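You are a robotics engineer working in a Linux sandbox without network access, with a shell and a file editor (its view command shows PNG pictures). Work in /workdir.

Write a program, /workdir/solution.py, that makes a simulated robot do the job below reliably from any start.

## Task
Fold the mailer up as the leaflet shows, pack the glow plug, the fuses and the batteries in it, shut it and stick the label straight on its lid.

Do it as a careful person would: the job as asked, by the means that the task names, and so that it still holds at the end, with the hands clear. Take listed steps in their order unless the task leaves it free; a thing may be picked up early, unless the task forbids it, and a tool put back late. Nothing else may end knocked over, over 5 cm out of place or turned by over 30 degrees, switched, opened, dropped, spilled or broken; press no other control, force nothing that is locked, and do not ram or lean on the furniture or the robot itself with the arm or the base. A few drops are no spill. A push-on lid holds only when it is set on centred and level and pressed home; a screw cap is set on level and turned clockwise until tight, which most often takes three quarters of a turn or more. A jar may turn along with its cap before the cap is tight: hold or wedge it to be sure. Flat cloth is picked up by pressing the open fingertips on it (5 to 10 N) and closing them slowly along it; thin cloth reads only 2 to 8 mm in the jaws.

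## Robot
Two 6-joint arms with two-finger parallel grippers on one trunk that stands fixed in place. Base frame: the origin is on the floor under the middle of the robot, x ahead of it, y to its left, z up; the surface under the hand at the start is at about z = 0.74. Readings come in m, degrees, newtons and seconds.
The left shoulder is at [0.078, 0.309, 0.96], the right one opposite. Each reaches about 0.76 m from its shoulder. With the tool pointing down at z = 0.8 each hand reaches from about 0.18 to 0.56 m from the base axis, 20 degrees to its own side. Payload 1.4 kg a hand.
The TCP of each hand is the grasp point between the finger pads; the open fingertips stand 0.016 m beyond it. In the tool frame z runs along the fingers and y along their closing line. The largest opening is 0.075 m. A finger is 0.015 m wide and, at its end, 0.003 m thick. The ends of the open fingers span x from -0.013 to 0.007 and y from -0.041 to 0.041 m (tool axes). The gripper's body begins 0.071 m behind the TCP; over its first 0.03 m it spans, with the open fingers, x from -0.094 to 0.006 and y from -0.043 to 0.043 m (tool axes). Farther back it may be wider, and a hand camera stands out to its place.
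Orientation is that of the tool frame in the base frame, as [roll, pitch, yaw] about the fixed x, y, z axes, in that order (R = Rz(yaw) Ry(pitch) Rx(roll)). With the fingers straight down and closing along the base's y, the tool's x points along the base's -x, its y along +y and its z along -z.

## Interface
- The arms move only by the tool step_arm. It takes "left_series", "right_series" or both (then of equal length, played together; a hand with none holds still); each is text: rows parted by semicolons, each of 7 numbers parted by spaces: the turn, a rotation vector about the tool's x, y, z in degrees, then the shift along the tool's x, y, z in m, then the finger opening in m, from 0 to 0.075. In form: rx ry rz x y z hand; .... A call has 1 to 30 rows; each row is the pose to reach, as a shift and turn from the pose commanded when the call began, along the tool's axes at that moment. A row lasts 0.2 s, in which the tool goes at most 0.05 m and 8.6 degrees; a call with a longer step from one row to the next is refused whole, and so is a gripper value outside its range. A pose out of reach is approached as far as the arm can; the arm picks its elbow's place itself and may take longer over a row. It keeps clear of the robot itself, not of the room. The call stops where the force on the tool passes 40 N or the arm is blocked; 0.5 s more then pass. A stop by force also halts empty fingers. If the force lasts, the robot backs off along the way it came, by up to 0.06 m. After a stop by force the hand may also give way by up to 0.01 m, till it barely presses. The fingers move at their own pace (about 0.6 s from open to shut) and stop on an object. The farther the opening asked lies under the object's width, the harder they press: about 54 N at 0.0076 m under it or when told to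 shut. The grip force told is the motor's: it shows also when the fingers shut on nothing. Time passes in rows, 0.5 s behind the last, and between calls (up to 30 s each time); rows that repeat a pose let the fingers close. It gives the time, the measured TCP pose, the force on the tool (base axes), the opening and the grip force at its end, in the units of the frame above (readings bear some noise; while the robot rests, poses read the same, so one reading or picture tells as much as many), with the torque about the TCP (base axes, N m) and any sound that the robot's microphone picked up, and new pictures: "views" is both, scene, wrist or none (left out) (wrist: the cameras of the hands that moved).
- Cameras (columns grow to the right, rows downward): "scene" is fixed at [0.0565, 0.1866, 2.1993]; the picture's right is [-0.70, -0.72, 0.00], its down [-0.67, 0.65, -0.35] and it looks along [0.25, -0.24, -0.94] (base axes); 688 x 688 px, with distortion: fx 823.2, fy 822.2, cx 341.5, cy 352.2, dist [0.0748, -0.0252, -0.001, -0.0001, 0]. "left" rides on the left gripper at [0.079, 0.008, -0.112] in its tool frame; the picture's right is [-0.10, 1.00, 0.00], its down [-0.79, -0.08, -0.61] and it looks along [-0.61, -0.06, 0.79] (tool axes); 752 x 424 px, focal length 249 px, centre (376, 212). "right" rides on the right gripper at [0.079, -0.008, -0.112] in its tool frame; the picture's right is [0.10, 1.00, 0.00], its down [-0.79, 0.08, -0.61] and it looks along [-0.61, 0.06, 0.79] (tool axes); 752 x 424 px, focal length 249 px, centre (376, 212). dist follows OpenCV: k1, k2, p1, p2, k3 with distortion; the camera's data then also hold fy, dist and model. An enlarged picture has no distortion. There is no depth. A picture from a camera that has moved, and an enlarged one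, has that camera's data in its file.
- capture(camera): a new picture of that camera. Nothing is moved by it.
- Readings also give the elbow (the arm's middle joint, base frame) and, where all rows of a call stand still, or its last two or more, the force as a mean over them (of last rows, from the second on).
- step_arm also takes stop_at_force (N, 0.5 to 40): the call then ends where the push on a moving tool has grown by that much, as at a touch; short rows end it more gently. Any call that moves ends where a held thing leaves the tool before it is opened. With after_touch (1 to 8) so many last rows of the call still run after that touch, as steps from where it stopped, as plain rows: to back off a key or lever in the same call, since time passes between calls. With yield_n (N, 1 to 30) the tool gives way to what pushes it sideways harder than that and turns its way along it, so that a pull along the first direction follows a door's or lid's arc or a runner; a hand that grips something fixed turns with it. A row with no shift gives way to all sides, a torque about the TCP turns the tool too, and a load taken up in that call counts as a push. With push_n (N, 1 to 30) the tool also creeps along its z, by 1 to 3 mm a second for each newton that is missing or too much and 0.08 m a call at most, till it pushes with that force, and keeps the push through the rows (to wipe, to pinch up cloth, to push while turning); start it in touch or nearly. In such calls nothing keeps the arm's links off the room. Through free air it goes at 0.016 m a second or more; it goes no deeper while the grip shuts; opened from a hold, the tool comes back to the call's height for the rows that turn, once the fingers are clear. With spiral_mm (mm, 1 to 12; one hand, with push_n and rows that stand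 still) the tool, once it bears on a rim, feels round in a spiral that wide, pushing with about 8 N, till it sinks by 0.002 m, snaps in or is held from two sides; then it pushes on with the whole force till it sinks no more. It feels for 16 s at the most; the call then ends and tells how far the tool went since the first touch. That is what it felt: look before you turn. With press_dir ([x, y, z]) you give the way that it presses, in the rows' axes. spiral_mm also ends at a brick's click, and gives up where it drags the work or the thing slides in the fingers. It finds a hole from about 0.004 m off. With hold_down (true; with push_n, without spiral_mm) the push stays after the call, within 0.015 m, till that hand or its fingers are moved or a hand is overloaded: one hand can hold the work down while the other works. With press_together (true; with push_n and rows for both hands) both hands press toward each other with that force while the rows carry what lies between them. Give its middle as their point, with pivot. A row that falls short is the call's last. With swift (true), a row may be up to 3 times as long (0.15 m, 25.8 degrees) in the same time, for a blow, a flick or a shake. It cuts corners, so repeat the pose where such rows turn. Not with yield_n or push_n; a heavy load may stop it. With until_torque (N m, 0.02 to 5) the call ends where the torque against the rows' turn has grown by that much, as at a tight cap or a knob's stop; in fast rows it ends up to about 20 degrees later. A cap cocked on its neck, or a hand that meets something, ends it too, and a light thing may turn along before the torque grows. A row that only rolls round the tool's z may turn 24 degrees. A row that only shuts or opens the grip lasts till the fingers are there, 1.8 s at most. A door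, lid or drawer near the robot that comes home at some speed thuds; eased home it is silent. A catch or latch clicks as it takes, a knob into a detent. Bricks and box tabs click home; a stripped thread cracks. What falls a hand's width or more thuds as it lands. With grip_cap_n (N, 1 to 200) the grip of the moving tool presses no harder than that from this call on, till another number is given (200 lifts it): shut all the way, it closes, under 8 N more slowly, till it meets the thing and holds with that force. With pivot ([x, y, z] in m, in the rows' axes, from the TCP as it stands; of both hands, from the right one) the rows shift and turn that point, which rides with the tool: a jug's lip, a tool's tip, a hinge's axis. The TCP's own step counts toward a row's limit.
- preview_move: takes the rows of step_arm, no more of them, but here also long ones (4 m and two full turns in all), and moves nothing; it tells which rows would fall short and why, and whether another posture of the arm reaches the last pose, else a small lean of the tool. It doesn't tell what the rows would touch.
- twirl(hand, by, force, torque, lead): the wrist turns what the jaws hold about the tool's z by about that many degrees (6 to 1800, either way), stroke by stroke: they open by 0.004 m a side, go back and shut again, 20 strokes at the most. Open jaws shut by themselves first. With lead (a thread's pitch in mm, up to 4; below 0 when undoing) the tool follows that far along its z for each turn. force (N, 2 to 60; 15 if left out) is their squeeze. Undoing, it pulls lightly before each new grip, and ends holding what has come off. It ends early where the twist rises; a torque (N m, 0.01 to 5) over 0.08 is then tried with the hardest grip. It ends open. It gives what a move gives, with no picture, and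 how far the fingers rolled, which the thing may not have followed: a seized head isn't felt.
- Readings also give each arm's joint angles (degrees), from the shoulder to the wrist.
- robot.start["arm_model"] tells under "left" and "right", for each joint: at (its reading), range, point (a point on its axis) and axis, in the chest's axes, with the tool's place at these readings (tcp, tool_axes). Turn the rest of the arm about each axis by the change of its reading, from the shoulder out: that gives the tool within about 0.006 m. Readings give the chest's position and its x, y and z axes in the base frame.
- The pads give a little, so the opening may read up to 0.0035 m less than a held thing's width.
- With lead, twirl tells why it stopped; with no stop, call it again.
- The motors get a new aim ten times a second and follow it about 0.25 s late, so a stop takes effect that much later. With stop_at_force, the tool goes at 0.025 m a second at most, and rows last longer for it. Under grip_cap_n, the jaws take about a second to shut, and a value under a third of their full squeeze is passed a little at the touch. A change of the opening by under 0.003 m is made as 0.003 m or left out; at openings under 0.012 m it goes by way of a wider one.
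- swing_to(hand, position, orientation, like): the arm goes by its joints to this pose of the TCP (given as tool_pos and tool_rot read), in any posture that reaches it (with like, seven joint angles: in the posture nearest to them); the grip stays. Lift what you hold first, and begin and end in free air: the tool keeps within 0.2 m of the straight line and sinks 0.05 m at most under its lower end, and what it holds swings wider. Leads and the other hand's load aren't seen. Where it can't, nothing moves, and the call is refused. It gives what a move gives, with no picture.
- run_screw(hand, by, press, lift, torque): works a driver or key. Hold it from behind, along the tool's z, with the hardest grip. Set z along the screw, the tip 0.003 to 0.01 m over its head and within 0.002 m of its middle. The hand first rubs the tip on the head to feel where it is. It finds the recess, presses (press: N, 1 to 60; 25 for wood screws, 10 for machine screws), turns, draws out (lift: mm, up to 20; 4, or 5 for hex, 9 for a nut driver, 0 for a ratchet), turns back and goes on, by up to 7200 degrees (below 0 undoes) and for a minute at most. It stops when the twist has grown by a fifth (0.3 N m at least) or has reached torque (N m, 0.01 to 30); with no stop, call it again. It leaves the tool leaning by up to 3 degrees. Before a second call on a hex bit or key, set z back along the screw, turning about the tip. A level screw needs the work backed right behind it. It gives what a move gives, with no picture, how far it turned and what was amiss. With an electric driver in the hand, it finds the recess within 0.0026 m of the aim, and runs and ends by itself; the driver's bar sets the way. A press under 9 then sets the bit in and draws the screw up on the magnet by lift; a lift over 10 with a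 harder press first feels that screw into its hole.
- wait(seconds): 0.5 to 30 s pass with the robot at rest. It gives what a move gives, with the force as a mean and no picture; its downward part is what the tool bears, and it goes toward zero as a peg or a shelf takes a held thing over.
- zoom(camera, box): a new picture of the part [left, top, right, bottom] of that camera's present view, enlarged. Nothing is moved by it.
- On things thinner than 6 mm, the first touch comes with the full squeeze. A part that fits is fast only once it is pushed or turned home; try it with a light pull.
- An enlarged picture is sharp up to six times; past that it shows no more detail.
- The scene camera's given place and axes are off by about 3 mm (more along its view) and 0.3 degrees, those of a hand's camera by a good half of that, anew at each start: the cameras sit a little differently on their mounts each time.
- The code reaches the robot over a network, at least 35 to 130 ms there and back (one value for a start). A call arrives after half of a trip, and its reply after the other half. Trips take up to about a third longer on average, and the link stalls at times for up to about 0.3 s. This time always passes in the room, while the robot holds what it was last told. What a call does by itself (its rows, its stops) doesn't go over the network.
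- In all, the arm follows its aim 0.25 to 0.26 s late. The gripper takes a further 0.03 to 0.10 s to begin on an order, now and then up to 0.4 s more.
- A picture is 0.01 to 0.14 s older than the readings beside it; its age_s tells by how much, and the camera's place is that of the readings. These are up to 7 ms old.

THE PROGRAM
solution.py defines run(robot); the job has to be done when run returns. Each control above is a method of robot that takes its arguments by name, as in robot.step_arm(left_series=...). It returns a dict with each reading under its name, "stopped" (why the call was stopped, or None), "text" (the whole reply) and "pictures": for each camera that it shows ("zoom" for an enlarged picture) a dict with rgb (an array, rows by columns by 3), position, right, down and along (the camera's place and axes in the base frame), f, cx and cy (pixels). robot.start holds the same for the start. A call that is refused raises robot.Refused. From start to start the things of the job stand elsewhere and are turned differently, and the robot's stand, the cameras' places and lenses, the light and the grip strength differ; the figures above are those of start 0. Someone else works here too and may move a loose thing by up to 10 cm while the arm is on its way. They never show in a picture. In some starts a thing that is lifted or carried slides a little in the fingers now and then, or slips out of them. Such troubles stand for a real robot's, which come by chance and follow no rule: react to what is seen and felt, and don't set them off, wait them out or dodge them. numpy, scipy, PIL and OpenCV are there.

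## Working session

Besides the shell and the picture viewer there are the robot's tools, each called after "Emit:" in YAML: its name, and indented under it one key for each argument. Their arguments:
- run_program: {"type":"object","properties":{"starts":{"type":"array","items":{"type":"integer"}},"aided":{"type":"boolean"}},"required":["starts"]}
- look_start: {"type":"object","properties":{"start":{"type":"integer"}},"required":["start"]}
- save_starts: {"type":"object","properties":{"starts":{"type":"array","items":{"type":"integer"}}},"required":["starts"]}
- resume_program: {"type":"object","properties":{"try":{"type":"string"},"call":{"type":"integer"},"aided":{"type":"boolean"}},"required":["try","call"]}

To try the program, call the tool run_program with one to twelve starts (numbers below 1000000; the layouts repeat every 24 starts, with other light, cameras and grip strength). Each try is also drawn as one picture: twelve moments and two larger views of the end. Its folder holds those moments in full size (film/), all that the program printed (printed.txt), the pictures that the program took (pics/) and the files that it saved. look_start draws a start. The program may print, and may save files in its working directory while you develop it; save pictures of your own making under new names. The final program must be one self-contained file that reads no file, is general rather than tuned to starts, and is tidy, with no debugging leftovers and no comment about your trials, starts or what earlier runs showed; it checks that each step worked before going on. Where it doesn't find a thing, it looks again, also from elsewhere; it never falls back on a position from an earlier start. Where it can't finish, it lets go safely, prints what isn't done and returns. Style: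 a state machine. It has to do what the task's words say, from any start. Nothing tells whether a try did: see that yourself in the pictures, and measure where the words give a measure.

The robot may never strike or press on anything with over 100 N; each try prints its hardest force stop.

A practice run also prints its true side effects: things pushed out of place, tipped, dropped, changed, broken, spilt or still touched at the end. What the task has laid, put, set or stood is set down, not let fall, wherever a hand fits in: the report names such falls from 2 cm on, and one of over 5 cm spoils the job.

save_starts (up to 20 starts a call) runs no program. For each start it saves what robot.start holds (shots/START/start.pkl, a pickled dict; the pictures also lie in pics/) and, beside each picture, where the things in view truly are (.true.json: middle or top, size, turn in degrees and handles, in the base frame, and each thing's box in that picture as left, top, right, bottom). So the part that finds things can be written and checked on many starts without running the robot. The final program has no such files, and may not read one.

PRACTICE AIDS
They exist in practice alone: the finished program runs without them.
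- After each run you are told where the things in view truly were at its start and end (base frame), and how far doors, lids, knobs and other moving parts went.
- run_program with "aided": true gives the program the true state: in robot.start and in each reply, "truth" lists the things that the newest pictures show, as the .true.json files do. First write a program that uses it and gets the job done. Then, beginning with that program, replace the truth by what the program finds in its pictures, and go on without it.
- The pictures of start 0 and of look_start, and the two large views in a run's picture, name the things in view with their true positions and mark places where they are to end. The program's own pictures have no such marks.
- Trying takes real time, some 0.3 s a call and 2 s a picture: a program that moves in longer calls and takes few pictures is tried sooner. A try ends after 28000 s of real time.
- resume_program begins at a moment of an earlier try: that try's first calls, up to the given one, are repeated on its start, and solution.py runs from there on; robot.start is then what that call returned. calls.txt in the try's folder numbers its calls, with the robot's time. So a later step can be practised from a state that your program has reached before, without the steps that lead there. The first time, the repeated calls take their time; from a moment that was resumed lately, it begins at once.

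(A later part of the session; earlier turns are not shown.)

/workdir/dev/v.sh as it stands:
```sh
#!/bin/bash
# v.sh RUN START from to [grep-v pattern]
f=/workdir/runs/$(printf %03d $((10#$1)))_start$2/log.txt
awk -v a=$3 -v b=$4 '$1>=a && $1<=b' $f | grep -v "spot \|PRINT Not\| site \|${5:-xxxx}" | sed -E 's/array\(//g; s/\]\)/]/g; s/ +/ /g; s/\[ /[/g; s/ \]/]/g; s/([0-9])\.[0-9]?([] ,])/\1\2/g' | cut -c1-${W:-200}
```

Emit:
run_program:
  starts: [72,73,74,75,76,78,79,80]
  aided: true

```text
start 72: the program ran to its end; ended at 1751 s after 1062 calls; force stops 1, the hardest at 41 N; side effects: none; picture: runs/078_start72/film.png
truly, at the start (base frame, m): mailer middle [0.489, -0.136, 0.741], turned -125.0 degrees; glow plug middle [0.439, 0.194, 0.749], turned -45.0 degrees; mailer inside top [0.493, -0.139, 0.743], turned -125.0 degrees; fuses middle [0.422, 0.079, 0.748], turned 117.0 degrees; batteries middle [0.548, 0.236, 0.748], turned -57.0 degrees; label middle [0.449, -0.469, 0.815], turned -60.0 degrees; label feeder middle [0.484, -0.448, 0.777], turned -60.0 degrees; mailer right inner wall middle [0.382, -0.289, 0.741], turned to 0.0 degrees (shut 90.0, open 0.0); mailer right wall top middle [0.401, -0.263, 0.741], turned to 0.0 degrees (shut 90.0, open 0.0); mailer right outer wall middle [0.419, -0.237, 0.741], turned to -0.0 degrees (shut 90.0, open 0.0); mailer right front ear middle [0.355, -0.182, 0.741], turned to -0.0 degrees (shut 90.0, open 0.0); mailer right back ear middle [0.493, -0.279, 0.741], turned to 0.0 degrees (shut 90.0, open 0.0); mailer right lid wing middle [0.57, -0.319, 0.741], turned to 0.0 degrees (shut 90.0, open 0.0)
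truly, at the end (base frame, m): mailer middle [0.467, 0.011, 0.741], turned -101.0 degrees; glow plug middle [0.485, 0.455, 0.749], turned -44.0 degrees; mailer inside top [0.471, 0.01, 0.743], turned -101.0 degrees; fuses middle [0.37, 0.446, 0.748], turned 118.0 degrees; batteries middle [0.57, 0.388, 0.748], turned -59.0 degrees; label middle [0.449, -0.469, 0.815], turned -60.0 degrees; mailer left inner wall middle [0.493, 0.149, 0.82], turned to 9.3 degrees (shut 90.0, open 0.0); mailer right lid wing middle [0.509, -0.102, 0.855], turned to 0.3 degrees (shut 90.0, open 0.0); mailer right wall top middle [0.451, -0.078, 0.8], turned to 80.6 degrees (shut 90.0, open 0.0); mailer left wall top middle [0.491, 0.14, 0.79], turned to 13.1 degrees (shut 90.0, open 0.0); label feeder middle [0.484, -0.448, 0.777], turned -60.0 degrees; mailer right outer wall middle [0.45, -0.081, 0.771], turned to 89.6 degrees (shut 90.0, open 0.0); mailer right inner wall middle [0.451, -0.074, 0.772], turned to 98.6 degrees (shut 90.0, open 0.0); mailer left front ear middle [0.453, 0.107, 0.769], turned to 86.5 degrees (shut 90.0, open 0.0); mailer left outer wall middle [0.487, 0.121, 0.764], turned to 51.1 degrees (shut 90.0, open 0.0); mailer right back ear middle [0.483, -0.084, 0.77], turned to 89.5 degrees (shut 90.0, open 0.0)
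truly, parts that move: mailer right inner wall turns from 90 (shut) to 0 (open) degrees: 0 at the start, -0.8 to 111.4 on the way, 98.6 at the end; mailer right wall top turns from 90 (shut) to 0 (open) degrees: 0 at the start, 0 to 99.2 on the way, 80.6 at the end; mailer right outer wall turns from 90 (shut) to 0 (open) degrees: -0 at the start, -0 to 90.4 on the way, 89.6 at the end; mailer right front ear turns from 90 (shut) to 0 (open) degrees: -0 at the start, -18 to 155 on the way, 89.5 at the end; mailer right back ear turns from 90 (shut) to 0 (open) degrees: 0 at the start, 0 to 140.3 on the way, 89.5 at the end; mailer right lid wing turns from 90 (shut) to 0 (open) degrees: 0 at the start, 0 to 0.4 on the way, 0.3 at the end; mailer front wall turns from 90 (shut) to 0 (open) degrees: 0 at the start, 0 to 142.9 on the way, 89.9 at the end; mailer back wall turns from 90 (shut) to 0 (open) degrees: -0 at the start, -0.2 to 132.5 on the way, 87.6 at the end

start 73: the program ran to its end; ended at 606 s after 431 calls; force stops 1, the hardest at 40 N; side effects: order mailer right inner is still touched; order mailer left front ear is still touched; order mailer left back ear is still touched; picture: runs/078_start73/film.png
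truly, at the start (base frame, m): mailer middle [0.558, 0.131, 0.741], turned 53.0 degrees; glow plug middle [0.566, 0.414, 0.749], turned 141.0 degrees; mailer inside top [0.554, 0.133, 0.743], turned 53.0 degrees; fuses middle [0.433, 0.421, 0.748], turned 69.0 degrees; batteries middle [0.298, 0.352, 0.748], turned 57.0 degrees; label middle [0.406, -0.225, 0.815], turned -120.0 degrees; mailer tuck flap middle [0.358, 0.281, 0.741], turned to -0.0 degrees (shut 90.0, open 0.0); mailer right lid wing middle [0.483, 0.316, 0.741], turned to 0.0 degrees (shut 90.0, open 0.0); mailer left inner wall middle [0.446, -0.018, 0.741], turned to 0.0 degrees (shut 90.0, open 0.0); mailer lid middle [0.422, 0.233, 0.741], turned to -0.0 degrees (shut 90.0, open 0.0); mailer left back ear middle [0.421, 0.089, 0.741], turned to 0.0 degrees (shut 90.0, open 0.0); mailer left wall top middle [0.465, 0.007, 0.741], turned to 0.0 degrees (shut 90.0, open 0.0); mailer left lid wing middle [0.359, 0.15, 0.741], turned to 0.0 degrees (shut 90.0, open 0.0); mailer left outer wall middle [0.484, 0.033, 0.741], turned to -0.0 degrees (shut 90.0, open 0.0); mailer right back ear middle [0.559, 0.273, 0.741], turned to 0.0 degrees (shut 90.0, open 0.0); label feeder middle [0.441, -0.245, 0.777], turned -120.0 degrees
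truly, at the end (base frame, m): mailer middle [0.441, 0.201, 0.746], turned -91.0 degrees; glow plug middle [0.566, 0.414, 0.749], turned 141.0 degrees; mailer inside top [0.445, 0.201, 0.747], turned -91.0 degrees; batteries middle [0.326, 0.471, 0.748], turned 54.0 degrees; label middle [0.406, -0.225, 0.815], turned -120.0 degrees; mailer right wall top middle [0.44, 0.11, 0.809], turned to 66.8 degrees (shut 90.0, open 0.0); mailer right inner wall middle [0.441, 0.141, 0.804], turned to 37.8 degrees (shut 90.0, open 0.0); mailer left front ear middle [0.412, 0.292, 0.769], turned to 91.3 degrees (shut 90.0, open 0.0); mailer left back ear middle [0.477, 0.293, 0.771], turned to 87.6 degrees (shut 90.0, open 0.0); mailer right outer wall middle [0.44, 0.107, 0.779], turned to 86.5 degrees (shut 90.0, open 0.0); mailer right front ear middle [0.409, 0.113, 0.777], turned to 89.4 degrees (shut 90.0, open 0.0); mailer right back ear middle [0.474, 0.112, 0.78], turned to 89.0 degrees (shut 90.0, open 0.0); mailer left outer wall middle [0.443, 0.323, 0.741], turned to 2.6 degrees (shut 90.0, open 0.0); mailer right lid wing middle [0.507, 0.102, 0.864], turned to 0.2 degrees (shut 90.0, open 0.0); mailer left lid wing middle [0.51, 0.309, 0.854], turned to 0.2 degrees (shut 90.0, open 0.0); mailer left wall top middle [0.443, 0.356, 0.741], turned to 0.0 degrees (shut 90.0, open 0.0)
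truly, parts that move: mailer tuck flap turns from 90 (shut) to 0 (open) degrees: -0 at the start, -0 to 36.6 on the way, 17.5 at the end; mailer right lid wing turns from 90 (shut) to 0 (open) degrees: 0 at the start, 0 to 0.2 on the way, 0.2 at the end; mailer left inner wall turns from 90 (shut) to 0 (open) degrees: 0 at the start, 0 to 0 on the way, 0 at the end; mailer lid turns from 90 (shut) to 0 (open) degrees: -0 at the start, -0.9 to 13.4 on the way, -0.9 at the end; mailer left back ear turns from 90 (shut) to 0 (open) degrees: 0 at the start, -0.1 to 147.4 on the way, 87.6 at the end; mailer left wall top turns from 90 (shut) to 0 (open) degrees: 0 at the start, 0 to 0 on the way, 0 at the end; mailer left lid wing turns from 90 (shut) to 0 (open) degrees: 0 at the start, 0 to 0.2 on the way, 0.2 at the end; mailer left outer wall turns from 90 (shut) to 0 (open) degrees: -0 at the start, -0 to 2.6 on the way, 2.6 at the end

start 74: the program ran to its end; ended at 29 s after 25 calls; force stops 0; side effects: none; picture: runs/078_start74/film.png
truly, at the start (base frame, m): mailer middle [0.394, -0.058, 0.741], turned 161.0 degrees; glow plug middle [0.403, 0.253, 0.749], turned 15.0 degrees; mailer inside top [0.393, -0.062, 0.743], turned 161.0 degrees; fuses middle [0.613, 0.18, 0.748], turned -26.0 degrees; batteries middle [0.492, 0.097, 0.748], turned 112.0 degrees; label middle [0.308, -0.466, 0.815], turned -89.0 degrees; mailer back wall middle [0.366, -0.139, 0.741], turned to -0.0 degrees (shut 90.0, open 0.0); mailer right back ear middle [0.258, -0.1, 0.741], turned to 0.0 degrees (shut 90.0, open 0.0); mailer right lid wing middle [0.24, -0.185, 0.741], turned to 0.0 degrees (shut 90.0, open 0.0); mailer lid middle [0.338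, -0.218, 0.741], turned to -0.0 degrees (shut 90.0, open 0.0); mailer right outer wall middle [0.278, -0.018, 0.741], turned to -0.0 degrees (shut 90.0, open 0.0); mailer right wall top middle [0.248, -0.007, 0.741], turned to 0.0 degrees (shut 90.0, open 0.0); mailer tuck flap middle [0.311, -0.294, 0.741], turned to -0.0 degrees (shut 90.0, open 0.0); mailer right inner wall middle [0.218, 0.004, 0.741], turned to 0.0 degrees (shut 90.0, open 0.0); mailer left lid wing middle [0.435, -0.253, 0.741], turned to 0.0 degrees (shut 90.0, open 0.0); mailer left back ear middle [0.474, -0.176, 0.741], turned to 0.0 degrees (shut 90.0, open 0.0)
truly, at the end (base frame, m): mailer middle [0.394, -0.058, 0.741], turned 161.0 degrees; glow plug middle [0.403, 0.253, 0.749], turned 15.0 degrees; mailer inside top [0.393, -0.062, 0.743], turned 161.0 degrees; fuses middle [0.613, 0.18, 0.748], turned -26.0 degrees; batteries middle [0.492, 0.097, 0.748], turned 112.0 degrees; label middle [0.308, -0.466, 0.815], turned -89.0 degrees; mailer left front ear middle [0.53, -0.017, 0.741], turned to -0.0 degrees (shut 90.0, open 0.0); mailer front wall middle [0.422, 0.022, 0.741], turned to 0.0 degrees (shut 90.0, open 0.0); label feeder middle [0.349, -0.465, 0.777], turned -89.0 degrees; mailer left outer wall middle [0.51, -0.099, 0.741], turned to -0.0 degrees (shut 90.0, open 0.0); mailer right front ear middle [0.314, 0.059, 0.741], turned to -0.0 degrees (shut 90.0, open 0.0); mailer left wall top middle [0.54, -0.11, 0.741], turned to 0.0 degrees (shut 90.0, open 0.0); mailer tuck flap middle [0.311, -0.294, 0.741], turned to -0.0 degrees (shut 90.0, open 0.0); mailer left inner wall middle [0.57, -0.12, 0.741], turned to 0.0 degrees (shut 90.0, open 0.0); mailer lid middle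 [0.338, -0.218, 0.741], turned to -0.0 degrees (shut 90.0, open 0.0); leaflet middle [0.727, -0.138, 0.873], turned -86.0 degrees
truly, parts that move: mailer back wall turns from 90 (shut) to 0 (open) degrees: -0 at the start, -0 to -0 on the way, -0 at the end; mailer right back ear turns from 90 (shut) to 0 (open) degrees: 0 at the start, 0 to 0 on the way, 0 at the end; mailer right lid wing turns from 90 (shut) to 0 (open) degrees: 0 at the start, 0 to 0 on the way, 0 at the end; mailer lid turns from 90 (shut) to 0 (open) degrees: -0 at the start, -0 to -0 on the way, -0 at the end; mailer right outer wall turns from 90 (shut) to 0 (open) degrees: -0 at the start, -0 to -0 on the way, -0 at the end; mailer right wall top turns from 90 (shut) to 0 (open) degrees: 0 at the start, 0 to 0 on the way, 0 at the end; mailer tuck flap turns from 90 (shut) to 0 (open) degrees: -0 at the start, -0 to -0 on the way, -0 at the end; mailer right inner wall turns from 90 (shut) to 0 (open) degrees: 0 at the start, 0 to 0 on the way, 0 at the end

start 75: the program ran to its end; ended at 1258 s after 878 calls; force stops 0; side effects: order mailer flap is still touched; order mailer right dust is still touched; picture: runs/078_start75/film.png
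truly, at the start (base frame, m): mailer middle [0.463, 0.122, 0.741], turned -92.0 degrees; glow plug middle [0.383, 0.494, 0.749], turned -162.0 degrees; mailer inside top [0.467, 0.122, 0.743], turned -92.0 degrees; fuses middle [0.605, 0.341, 0.748], turned -20.0 degrees; batteries middle [0.557, 0.425, 0.748], turned 69.0 degrees; label middle [0.534, -0.277, 0.815], turned -101.0 degrees; mailer right front ear middle [0.375, 0.01, 0.741], turned to -0.0 degrees (shut 90.0, open 0.0); mailer front wall middle [0.377, 0.125, 0.741], turned to 0.0 degrees (shut 90.0, open 0.0); mailer right wall top middle [0.458, -0.032, 0.741], turned to 0.0 degrees (shut 90.0, open 0.0); mailer right outer wall middle [0.459, 0.0, 0.741], turned to -0.0 degrees (shut 90.0, open 0.0); mailer right inner wall middle [0.457, -0.064, 0.741], turned to 0.0 degrees (shut 90.0, open 0.0); mailer left front ear middle [0.382, 0.24, 0.741], turned to -0.0 degrees (shut 90.0, open 0.0); mailer left inner wall middle [0.468, 0.309, 0.741], turned to 0.0 degrees (shut 90.0, open 0.0); mailer left wall top middle [0.467, 0.277, 0.741], turned to 0.0 degrees (shut 90.0, open 0.0); mailer left outer wall middle [0.466, 0.245, 0.741], turned to -0.0 degrees (shut 90.0, open 0.0); mailer right back ear middle [0.543, 0.005, 0.741], turned to 0.0 degrees (shut 90.0, open 0.0)
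truly, at the end (base frame, m): mailer middle [0.268, -0.296, 0.733], turned -120.0 degrees; glow plug middle [0.22, -0.289, 0.719], turned 60.0 degrees; fuses middle [0.264, -0.29, 0.741], turned -37.0 degrees; batteries middle [0.235, -0.332, 0.725], turned -37.0 degrees; label middle [0.534, -0.277, 0.815], turned -101.0 degrees; mailer lid middle [0.249, -0.321, 0.849], turned to 11.7 degrees (shut 90.0, open 0.0); mailer left lid wing middle [0.275, -0.239, 0.86], turned to 84.5 degrees (shut 90.0, open 0.0); mailer tuck flap middle [0.196, -0.301, 0.883], turned to 76.2 degrees (shut 90.0, open 0.0); mailer back wall middle [0.296, -0.327, 0.781], turned to 89.5 degrees (shut 90.0, open 0.0); mailer left wall top middle [0.284, -0.22, 0.807], turned to 89.4 degrees (shut 90.0, open 0.0); mailer right lid wing middle [0.196, -0.377, 0.817], turned to 92.3 degrees (shut 90.0, open 0.0); mailer left outer wall middle [0.299, -0.217, 0.783], turned to 89.5 degrees (shut 90.0, open 0.0); mailer right wall top middle [0.197, -0.371, 0.76], turned to 88.0 degrees (shut 90.0, open 0.0); mailer right inner wall middle [0.212, -0.368, 0.736], turned to 91.3 degrees (shut 90.0, open 0.0); mailer front wall middle [0.213, -0.265, 0.735], turned to 89.5 degrees (shut 90.0, open 0.0); label feeder middle [0.574, -0.285, 0.777], turned -101.0 degrees
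truly, parts that move: mailer right front ear turns from 90 (shut) to 0 (open) degrees: -0 at the start, -7.8 to 152 on the way, 89.5 at the end; mailer front wall turns from 90 (shut) to 0 (open) degrees: 0 at the start, 0 to 138.6 on the way, 89.5 at the end; mailer right wall top turns from 90 (shut) to 0 (open) degrees: 0 at the start, 0 to 98.8 on the way, 88 at the end; mailer right outer wall turns from 90 (shut) to 0 (open) degrees: -0 at the start, -0 to 90.4 on the way, 89.5 at the end; mailer right inner wall turns from 90 (shut) to 0 (open) degrees: 0 at the start, -1.2 to 106.3 on the way, 91.3 at the end; mailer left front ear turns from 90 (shut) to 0 (open) degrees: -0 at the start, -7.8 to 152.6 on the way, 89.5 at the end; mailer left inner wall turns from 90 (shut) to 0 (open) degrees: 0 at the start, 0 to 104.9 on the way, 89.9 at the end; mailer left wall top turns from 90 (shut) to 0 (open) degrees: 0 at the start, 0 to 99.6 on the way, 89.4 at the end

start 76: the program ran to its end; ended at 1469 s after 962 calls; force stops 0; side effects: none; picture: runs/078_start76/film.png
truly, at the start (base frame, m): mailer middle [0.427, 0.033, 0.741], turned -82.0 degrees; glow plug middle [0.591, 0.281, 0.749], turned -61.0 degrees; mailer inside top [0.431, 0.033, 0.743], turned -82.0 degrees; fuses middle [0.608, 0.382, 0.748], turned -158.0 degrees; batteries middle [0.464, 0.356, 0.748], turned -18.0 degrees; label middle [0.554, -0.31, 0.815], turned -119.0 degrees; mailer right front ear middle [0.359, -0.092, 0.741], turned to -0.0 degrees (shut 90.0, open 0.0); mailer front wall middle [0.343, 0.021, 0.741], turned to -0.0 degrees (shut 90.0, open 0.0); mailer right outer wall middle [0.444, -0.089, 0.741], turned to -0.0 degrees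 (shut 90.0, open 0.0); mailer right wall top middle [0.448, -0.121, 0.741], turned to 0.0 degrees (shut 90.0, open 0.0); mailer right inner wall middle [0.452, -0.152, 0.741], turned to 0.0 degrees (shut 90.0, open 0.0); mailer right back ear middle [0.526, -0.069, 0.741], turned to 0.0 degrees (shut 90.0, open 0.0); mailer left front ear middle [0.328, 0.135, 0.741], turned to -0.0 degrees (shut 90.0, open 0.0); mailer back wall middle [0.512, 0.045, 0.741], turned to -0.0 degrees (shut 90.0, open 0.0); mailer left outer wall middle [0.41, 0.154, 0.741], turned to -0.0 degrees (shut 90.0, open 0.0); mailer left wall top middle [0.406, 0.186, 0.741], turned to 0.0 degrees (shut 90.0, open 0.0)
truly, at the end (base frame, m): mailer middle [0.439, -0.005, 0.741], turned -92.0 degrees; label middle [0.443, -0.018, 0.8], turned -93.0 degrees; mailer left wall top middle [0.443, 0.086, 0.799], turned to 92.0 degrees (shut 90.0, open 0.0); mailer right wall top middle [0.435, -0.095, 0.8], turned to 80.1 degrees (shut 90.0, open 0.0); mailer left front ear middle [0.411, 0.087, 0.77], turned to 89.5 degrees (shut 90.0, open 0.0); mailer right front ear middle [0.403, -0.093, 0.77], turned to 89.5 degrees (shut 90.0, open 0.0); mailer left outer wall middle [0.443, 0.089, 0.771], turned to 89.5 degrees (shut 90.0, open 0.0); mailer right outer wall middle [0.435, -0.098, 0.771], turned to 89.6 degrees (shut 90.0, open 0.0); mailer left lid wing middle [0.443, 0.078, 0.776], turned to 88.9 degrees (shut 90.0, open 0.0); mailer left inner wall middle [0.443, 0.082, 0.771], turned to 87.3 degrees (shut 90.0, open 0.0); mailer right inner wall middle [0.436, -0.091, 0.772], turned to 99.1 degrees (shut 90.0, open 0.0); mailer right lid wing middle [0.437, -0.086, 0.776], turned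 to 90.2 degrees (shut 90.0, open 0.0); label feeder middle [0.59, -0.33, 0.777], turned -119.0 degrees; mailer front wall middle [0.382, -0.002, 0.77], turned to 89.1 degrees (shut 90.0, open 0.0); mailer tuck flap middle [0.386, -0.002, 0.77], turned to 88.2 degrees (shut 90.0, open 0.0); mailer lid middle [0.44, -0.005, 0.798], turned to 91.3 degrees (shut 90.0, open 0.0)
truly, parts that move: mailer right front ear turns from 90 (shut) to 0 (open) degrees: -0 at the start, -12.4 to 154.2 on the way, 89.5 at the end; mailer front wall turns from 90 (shut) to 0 (open) degrees: -0 at the start, -0 to 140.8 on the way, 89.1 at the end; mailer right outer wall turns from 90 (shut) to 0 (open) degrees: -0 at the start, -0 to 90.5 on the way, 89.6 at the end; mailer right wall top turns from 90 (shut) to 0 (open) degrees: 0 at the start, 0 to 98.3 on the way, 80.1 at the end; mailer right inner wall turns from 90 (shut) to 0 (open) degrees: 0 at the start, -0.6 to 107.4 on the way, 99.1 at the end; mailer right back ear turns from 90 (shut) to 0 (open) degrees: 0 at the start, 0 to 148.3 on the way, 89.5 at the end; mailer left front ear turns from 90 (shut) to 0 (open) degrees: -0 at the start, -12.4 to 151.9 on the way, 89.5 at the end; mailer back wall turns from 90 (shut) to 0 (open) degrees: -0 at the start, -0.4 to 133.4 on the way, 90.9 at the end

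start 78: the program ran to its end; ended at 1434 s after 1036 calls; force stops 0; side effects: order mailer right dust is still touched; picture: runs/078_start78/film.png
truly, at the start (base frame, m): mailer middle [0.42, 0.133, 0.741], turned -82.0 degrees; glow plug middle [0.54, 0.469, 0.749], turned 23.0 degrees; mailer inside top [0.424, 0.134, 0.743], turned -82.0 degrees; fuses middle [0.516, 0.375, 0.748], turned -113.0 degrees; batteries middle [0.414, 0.4, 0.748], turned -17.0 degrees; label middle [0.398, -0.261, 0.815], turned -102.0 degrees; mailer right front ear middle [0.352, 0.008, 0.741], turned to -0.0 degrees (shut 90.0, open 0.0); mailer front wall middle [0.336, 0.122, 0.741], turned to 0.0 degrees (shut 90.0, open 0.0); mailer right outer wall middle [0.437, 0.012, 0.741], turned to -0.0 degrees (shut 90.0, open 0.0); mailer right wall top middle [0.441, -0.02, 0.741], turned to 0.0 degrees (shut 90.0, open 0.0); mailer right inner wall middle [0.446, -0.052, 0.741], turned to 0.0 degrees (shut 90.0, open 0.0); mailer left inner wall middle [0.395, 0.318, 0.741], turned to 0.0 degrees (shut 90.0, open 0.0); mailer left wall top middle [0.399, 0.287, 0.741], turned to 0.0 degrees (shut 90.0, open 0.0); mailer left front ear middle [0.321, 0.236, 0.741], turned to -0.0 degrees (shut 90.0, open 0.0); mailer left outer wall middle [0.403, 0.255, 0.741], turned to -0.0 degrees (shut 90.0, open 0.0); mailer right back ear middle [0.519, 0.031, 0.741], turned to 0.0 degrees (shut 90.0, open 0.0)
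truly, at the end (base frame, m): mailer middle [0.263, -0.22, 0.728], turned -110.0 degrees; glow plug middle [0.211, -0.234, 0.71], turned -110.0 degrees; batteries middle [0.229, -0.278, 0.719], turned -27.0 degrees; label middle [0.398, -0.288, 0.815], turned -57.0 degrees; mailer lid middle [0.24, -0.238, 0.845], turned to 12.6 degrees (shut 90.0, open 0.0); mailer tuck flap middle [0.18, -0.225, 0.885], turned to 49.2 degrees (shut 90.0, open 0.0); mailer right lid wing middle [0.198, -0.304, 0.816], turned to 92.8 degrees (shut 90.0, open 0.0); mailer back wall middle [0.292, -0.242, 0.78], turned to 89.6 degrees (shut 90.0, open 0.0); mailer left lid wing middle [0.254, -0.153, 0.849], turned to 87.0 degrees (shut 90.0, open 0.0); mailer right back ear middle [0.243, -0.315, 0.749], turned to 89.5 degrees (shut 90.0, open 0.0); mailer right wall top middle [0.202, -0.303, 0.759], turned to 93.4 degrees (shut 90.0, open 0.0); label feeder middle [0.437, -0.27, 0.777], turned -102.0 degrees; mailer left back ear middle [0.304, -0.15, 0.786], turned to 89.5 degrees (shut 90.0, open 0.0); mailer right inner wall middle [0.218, -0.299, 0.735], turned to 85.8 degrees (shut 90.0, open 0.0); mailer right outer wall middle [0.216, -0.306, 0.734], turned to 89.5 degrees (shut 90.0, open 0.0); mailer left wall top middle [0.263, -0.137, 0.797], turned to 80.4 degrees (shut 90.0, open 0.0)
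truly, parts that move: mailer right front ear turns from 90 (shut) to 0 (open) degrees: -0 at the start, -5.4 to 152.9 on the way, 89.5 at the end; mailer front wall turns from 90 (shut) to 0 (open) degrees: 0 at the start, 0 to 137.4 on the way, 89.5 at the end; mailer right outer wall turns from 90 (shut) to 0 (open) degrees: -0 at the start, -0 to 90.4 on the way, 89.5 at the end; mailer right wall top turns from 90 (shut) to 0 (open) degrees: 0 at the start, 0 to 97.5 on the way, 93.4 at the end; mailer right inner wall turns from 90 (shut) to 0 (open) degrees: 0 at the start, -0.1 to 107.8 on the way, 85.8 at the end; mailer left inner wall turns from 90 (shut) to 0 (open) degrees: 0 at the start, -0.2 to 106.1 on the way, 98.8 at the end; mailer left wall top turns from 90 (shut) to 0 (open) degrees: 0 at the start, 0 to 99.6 on the way, 80.4 at the end; mailer left front ear turns from 90 (shut) to 0 (open) degrees: -0 at the start, -5.4 to 154.7 on the way, 89.5 at the end

start 79: the program ran to its end; ended at 630 s after 477 calls; force stops 1, the hardest at 40 N; side effects: none; picture: runs/078_start79/film.png
truly, at the start (base frame, m): mailer middle [0.54, 0.047, 0.741], turned 91.0 degrees; glow plug middle [0.742, 0.394, 0.749], turned 34.0 degrees; mailer inside top [0.536, 0.047, 0.743], turned 91.0 degrees; fuses middle [0.532, 0.533, 0.748], turned -133.0 degrees; batteries middle [0.464, 0.328, 0.748], turned -53.0 degrees; label middle [0.489, -0.276, 0.815], turned -121.0 degrees; mailer tuck flap middle [0.291, 0.043, 0.741], turned to -0.0 degrees (shut 90.0, open 0.0); mailer left lid wing middle [0.372, -0.059, 0.741], turned to 0.0 degrees (shut 90.0, open 0.0); mailer lid middle [0.371, 0.045, 0.741], turned to -0.0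 degrees (shut 90.0, open 0.0); mailer right lid wing middle [0.368, 0.148, 0.741], turned to 0.0 degrees (shut 90.0, open 0.0); mailer right back ear middle [0.454, 0.161, 0.741], turned to 0.0 degrees (shut 90.0, open 0.0); mailer left back ear middle [0.458, -0.069, 0.741], turned to 0.0 degrees (shut 90.0, open 0.0); mailer back wall middle [0.455, 0.046, 0.741], turned to -0.0 degrees (shut 90.0, open 0.0); mailer right inner wall middle [0.537, 0.234, 0.741], turned to 0.0 degrees (shut 90.0, open 0.0); mailer right wall top middle [0.538, 0.202, 0.741], turned to 0.0 degrees (shut 90.0, open 0.0); mailer right outer wall middle [0.538, 0.17, 0.741], turned to -0.0 degrees (shut 90.0, open 0.0)
truly, at the end (base frame, m): mailer middle [0.416, 0.109, 0.741], turned -89.0 degrees; glow plug middle [0.742, 0.394, 0.749], turned 34.0 degrees; mailer inside top [0.42, 0.109, 0.743], turned -89.0 degrees; fuses middle [0.532, 0.533, 0.748], turned -133.0 degrees; batteries middle [0.522, 0.39, 0.748], turned -54.0 degrees; label middle [0.489, -0.276, 0.815], turned -121.0 degrees; mailer right inner wall middle [0.42, -0.078, 0.742], turned to 0.0 degrees (shut 90.0, open 0.0); mailer right front ear middle [0.356, -0.008, 0.769], turned to -0.7 degrees (shut 90.0, open 0.0); mailer left inner wall middle [0.412, 0.295, 0.742], turned to 0.2 degrees (shut 90.0, open 0.0); mailer left front ear middle [0.351, 0.222, 0.769], turned to -0.7 degrees (shut 90.0, open 0.0); mailer right wall top middle [0.419, -0.046, 0.742], turned to -0.1 degrees (shut 90.0, open 0.0); mailer left wall top middle [0.412, 0.263, 0.742], turned to 0.3 degrees (shut 90.0, open 0.0); mailer right outer wall middle [0.418, -0.014, 0.742], turned to 0.6 degrees (shut 90.0, open 0.0); label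 feeder middle [0.524, -0.297, 0.777], turned -121.0 degrees; mailer left outer wall middle [0.413, 0.231, 0.742], turned to 0.4 degrees (shut 90.0, open 0.0); mailer right lid wing middle [0.519, 0.007, 0.846], turned to 0.1 degrees (shut 90.0, open 0.0)
truly, parts that move: mailer tuck flap turns from 90 (shut) to 0 (open) degrees: -0 at the start, -0 to 45.7 on the way, 20.2 at the end; mailer left lid wing turns from 90 (shut) to 0 (open) degrees: 0 at the start, 0 to 0 on the way, 0 at the end; mailer lid turns from 90 (shut) to 0 (open) degrees: -0 at the start, -1.4 to 13.2 on the way, 0.5 at the end; mailer right lid wing turns from 90 (shut) to 0 (open) degrees: 0 at the start, 0 to 0.1 on the way, 0.1 at the end; mailer right back ear turns from 90 (shut) to 0 (open) degrees: 0 at the start, 0 to 20.1 on the way, 20.1 at the end; mailer left back ear turns from 90 (shut) to 0 (open) degrees: 0 at the start, 0 to 0 on the way, 0 at the end; mailer back wall turns from 90 (shut) to 0 (open) degrees: -0 at the start, -0.5 to 133.1 on the way, 66.5 at the end; mailer right inner wall turns from 90 (shut) to 0 (open) degrees: 0 at the start, 0 to 0.1 on the way, 0 at the end

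start 80: the program ran to its end; ended at 77 s after 59 calls; force stops 0; side effects: none; picture: runs/078_start80/film.png
truly, at the start (base frame, m): mailer middle [0.489, 0.07, 0.741], turned -57.0 degrees; glow plug middle [0.306, 0.317, 0.749], turned 172.0 degrees; mailer inside top [0.493, 0.072, 0.743], turned -57.0 degrees; fuses middle [0.286, 0.387, 0.748], turned 160.0 degrees; batteries middle [0.539, 0.416, 0.748], turned 125.0 degrees; label middle [0.512, -0.274, 0.815], turned -52.0 degrees; mailer front wall middle [0.418, 0.023, 0.741], turned to 0.0 degrees (shut 90.0, open 0.0); mailer left inner wall middle [0.387, 0.226, 0.741], turned to 0.0 degrees (shut 90.0, open 0.0); mailer left front ear middle [0.356, 0.12, 0.741], turned to -0.0 degrees (shut 90.0, open 0.0); mailer left wall top middle [0.405, 0.199, 0.741], turned to 0.0 degrees (shut 90.0, open 0.0); mailer right front ear middle [0.482, -0.073, 0.741], turned to -0.0 degrees (shut 90.0, open 0.0); mailer left outer wall middle [0.422, 0.172, 0.741], turned to -0.0 degrees (shut 90.0, open 0.0); mailer left back ear middle [0.497, 0.212, 0.741], turned to 0.0 degrees (shut 90.0, open 0.0); mailer right outer wall middle [0.556, -0.033, 0.741], turned to -0.0 degrees (shut 90.0, open 0.0); mailer right wall top middle [0.574, -0.06, 0.741], turned to 0.0 degrees (shut 90.0, open 0.0); mailer left lid wing middle [0.576, 0.249, 0.741], turned to 0.0 degrees (shut 90.0, open 0.0)
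truly, at the end (base frame, m): mailer middle [0.406, 0.077, 0.741], turned -59.0 degrees; glow plug middle [0.325, 0.49, 0.749], turned -178.0 degrees; mailer inside top [0.41, 0.079, 0.743], turned -59.0 degrees; fuses middle [0.291, 0.52, 0.748], turned -178.0 degrees; batteries middle [0.539, 0.416, 0.748], turned 125.0 degrees; label middle [0.512, -0.274, 0.815], turned -52.0 degrees; mailer front wall middle [0.333, 0.033, 0.742], turned to 0.1 degrees (shut 90.0, open 0.0); mailer left outer wall middle [0.343, 0.182, 0.742], turned to 0.0 degrees (shut 90.0, open 0.0); mailer left front ear middle [0.275, 0.132, 0.742], turned to 0.0 degrees (shut 90.0, open 0.0); mailer back wall middle [0.48, 0.121, 0.742], turned to 0.0 degrees (shut 90.0, open 0.0); mailer left wall top middle [0.326, 0.209, 0.742], turned to 0.0 degrees (shut 90.0, open 0.0); mailer right outer wall middle [0.47, -0.028, 0.742], turned to 0.0 degrees (shut 90.0, open 0.0); mailer right front ear middle [0.394, -0.065, 0.742], turned to 0.0 degrees (shut 90.0, open 0.0); mailer left back ear middle [0.419, 0.219, 0.742], turned to 0.0 degrees (shut 90.0, open 0.0); mailer left inner wall middle [0.31, 0.237, 0.742], turned to 0.0 degrees (shut 90.0, open 0.0); mailer right back ear middle [0.538, 0.022, 0.742], turned to 0.0 degrees (shut 90.0, open 0.0)
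truly, parts that move: mailer front wall turns from 90 (shut) to 0 (open) degrees: 0 at the start, 0 to 0.1 on the way, 0.1 at the end; mailer left inner wall turns from 90 (shut) to 0 (open) degrees: 0 at the start, 0 to 0 on the way, 0 at the end; mailer left front ear turns from 90 (shut) to 0 (open) degrees: -0 at the start, -0 to -0 on the way, 0 at the end; mailer left wall top turns from 90 (shut) to 0 (open) degrees: 0 at the start, 0 to 0 on the way, 0 at the end; mailer right front ear turns from 90 (shut) to 0 (open) degrees: -0 at the start, -0 to -0 on the way, 0 at the end; mailer left outer wall turns from 90 (shut) to 0 (open) degrees: -0 at the start, -0 to -0 on the way, 0 at the end; mailer left back ear turns from 90 (shut) to 0 (open) degrees: 0 at the start, 0 to 0 on the way, 0 at the end; mailer right outer wall turns from 90 (shut) to 0 (open) degrees: -0 at the start, -0 to -0 on the way, 0 at the end
```

```bash
cd /workdir; for n in 74 80; do echo == $n; W=170 dev/v.sh 078 $n 0 9999 " see" | tail -8; done; for n in 72 73 75 76 78 79; do echo == $n; grep -e TROUBLE -e STOPPED -e TRACE -e "PRINT Stop" runs/078_start$n/log.txt | cut -c1-130 | head -8; done
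```

```text
== 74
 28 TROUBLE recover the right hand cannot reach its place
 28 TROUBLE recover the right hand cannot reach its place
 28 TROUBLE recover the right hand cannot reach its place
 28 TROUBLE recover the right hand cannot reach its place
 28 TROUBLE recover the right hand cannot reach its place
 28 TROUBLE recover the right hand cannot reach its place
 28 PRINT Stopped: trouble in recover: the right hand cannot reach its place
 28 PRINT The hands are not clear: the right hand cannot reach its place
== 80
 60 rest 1.5
 67 landed ([-2 , 0, 1], [-1 , 0, 12])
 70 hauling lag [6] l [-63 -83 7] aim [-68 -87 5] F [2 4 12] | @412,76,-59 t0
 71 hauling lag [2] l [-68 -89 7] aim [-72 -91 5] F [3 3 10] | @407,77,-59 t0
 71 hauled [394 75 -56] @407,77,-59 t0
 74 rest 2.0
 76 -- move_mailer | fl=-0 @398,77,-59 @406,77,-59 t0 c59
 76 TRACE [('run', 2686), ('experiment', 2702), ('run', 2242), ('step', 2690), ('step', 2251), ('raise_walls', 2380), ('make', 2368), ('make_room', 2355)] KeyError: 'bend
== 72
116.3 TROUBLE move_mailer a hand cannot follow its way
117.3 TROUBLE recover a hand cannot follow its way
120.1 TROUBLE recover a hand cannot follow its way
123.4 TROUBLE recover a hand cannot follow its way
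125.3 STOPPED stopped in row 6 (right hand): the force on the tool passed its limit at 41 N (the readings are from after the stop)
125.3 TROUBLE recover stopped in row 6 (right hand): the force on the tool passed its limit at 41 N (the readings are from after t
127.4 TROUBLE recover a hand cannot follow its way
130.1 TROUBLE recover a hand cannot follow its way
== 73
258.2 STOPPED stopped in row 5 (left hand): the force on the tool passed its limit at 40 N (the readings are from after the stop);
258.2 TROUBLE raise_walls stopped in row 5 (left hand): the force on the tool passed its limit at 40 N (the readings are from afte
603.5 TROUBLE roll_sides the right hand cannot reach its place
605.8 TROUBLE recover the right hand cannot reach its place
605.8 TROUBLE recover the right hand cannot reach its place
605.8 TROUBLE recover the right hand cannot reach its place
605.8 TROUBLE recover the right hand cannot reach its place
605.8 TROUBLE recover the right hand cannot reach its place
== 75
1033.5 TROUBLE fold_flap the fingers missed the card
1105.5 STOPPED stopped in row 13 (right hand): the arm was blocked (hand on something outside); the commanded pose is now the meas
1105.5 TROUBLE shut_lid stopped in row 13 (right hand): the arm was blocked (hand on something outside); the commanded pose is now
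1116.7 TROUBLE recover the mailer is not to be seen
1133.5 TROUBLE recover the mailer is not to be seen
1149.6 TROUBLE recover the mailer is not to be seen
1165.7 TROUBLE recover the mailer is not to be seen
1182.1 TROUBLE recover the mailer is not to be seen
== 76
647.2 STOPPED stopped in row 7 (right hand): the arm was blocked (hand on something outside); the commanded pose is now the measur
647.2 TROUBLE roll_sides stopped in row 7 (right hand): the arm was blocked (hand on something outside); the commanded pose is now
712.9 STOPPED stopped in row 8 (right hand): the arm was blocked (hand on something outside); the commanded pose is now the measur
712.9 TROUBLE roll_sides stopped in row 8 (right hand): the arm was blocked (hand on something outside); the commanded pose is now
900.6 STOPPED stopped in row 4 (left hand): the held thing left the tool; the commanded pose is now the measured one
902.0 STOPPED stopped in row 1 (left hand): the held thing left the tool; the commanded pose is now the measured one
931.5 TROUBLE roll_sides the mailer is not to be seen
== 78
1278.7 STOPPED stopped in row 15 (right hand): the held thing left the tool; the commanded pose is now the measured one
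1284.4 STOPPED stopped in row 13 (right hand): the arm was blocked (hand on something outside); the commanded pose is now the meas
1284.4 TROUBLE shut_lid stopped in row 13 (right hand): the arm was blocked (hand on something outside); the commanded pose is now
1293.2 STOPPED stopped in row 8 (right hand): the held thing left the tool; the commanded pose is now the measured one
1298.9 TROUBLE recover the mailer is not to be seen
1313.4 TROUBLE recover the mailer is not to be seen
1328.5 TROUBLE recover the mailer is not to be seen
1344.1 TROUBLE recover the mailer is not to be seen
== 79
234.5 STOPPED stopped in row 2 (left hand): the force on the tool passed its limit at 40 N (the readings are from after the stop);
234.5 TROUBLE raise_walls stopped in row 2 (left hand): the force on the tool passed its limit at 40 N (the readings are from afte
618.7 PRINT Stopped: bending the right back ear to 150 degrees: it does not succeed
```

```bash
cd /workdir; wc -l src/*; ls runs | tail -12; cat dev/v.sh
```

```text
   122 src/00_geom.py
   291 src/10_arm.py
    99 src/20_model.py
   315 src/30_vision.py
   131 src/35_things.py
   375 src/38_moves.py
   502 src/40_skills.py
   233 src/45_goods.py
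   147 src/50_plan.py
   322 src/60_job.py
  2537 total
075_start55
075_start59
076_start24
077_start24
078_start72
078_start73
078_start74
078_start75
078_start76
078_start78
078_start79
078_start80
#!/bin/bash
# v.sh RUN START from to [grep-v pattern]
f=/workdir/runs/$(printf %03d $((10#$1)))_start$2/log.txt
awk -v a=$3 -v b=$4 '$1>=a && $1<=b' $f | grep -v "spot \|PRINT Not\| site \|${5:-xxxx}" | sed -E 's/array\(//g; s/\]\)/]/g; s/ +/ /g; s/\[ /[/g; s/ \]/]/g; s/([0-9])\.[0-9]?([] ,])/\1\2/g' | cut -c1-${W:-200}
```

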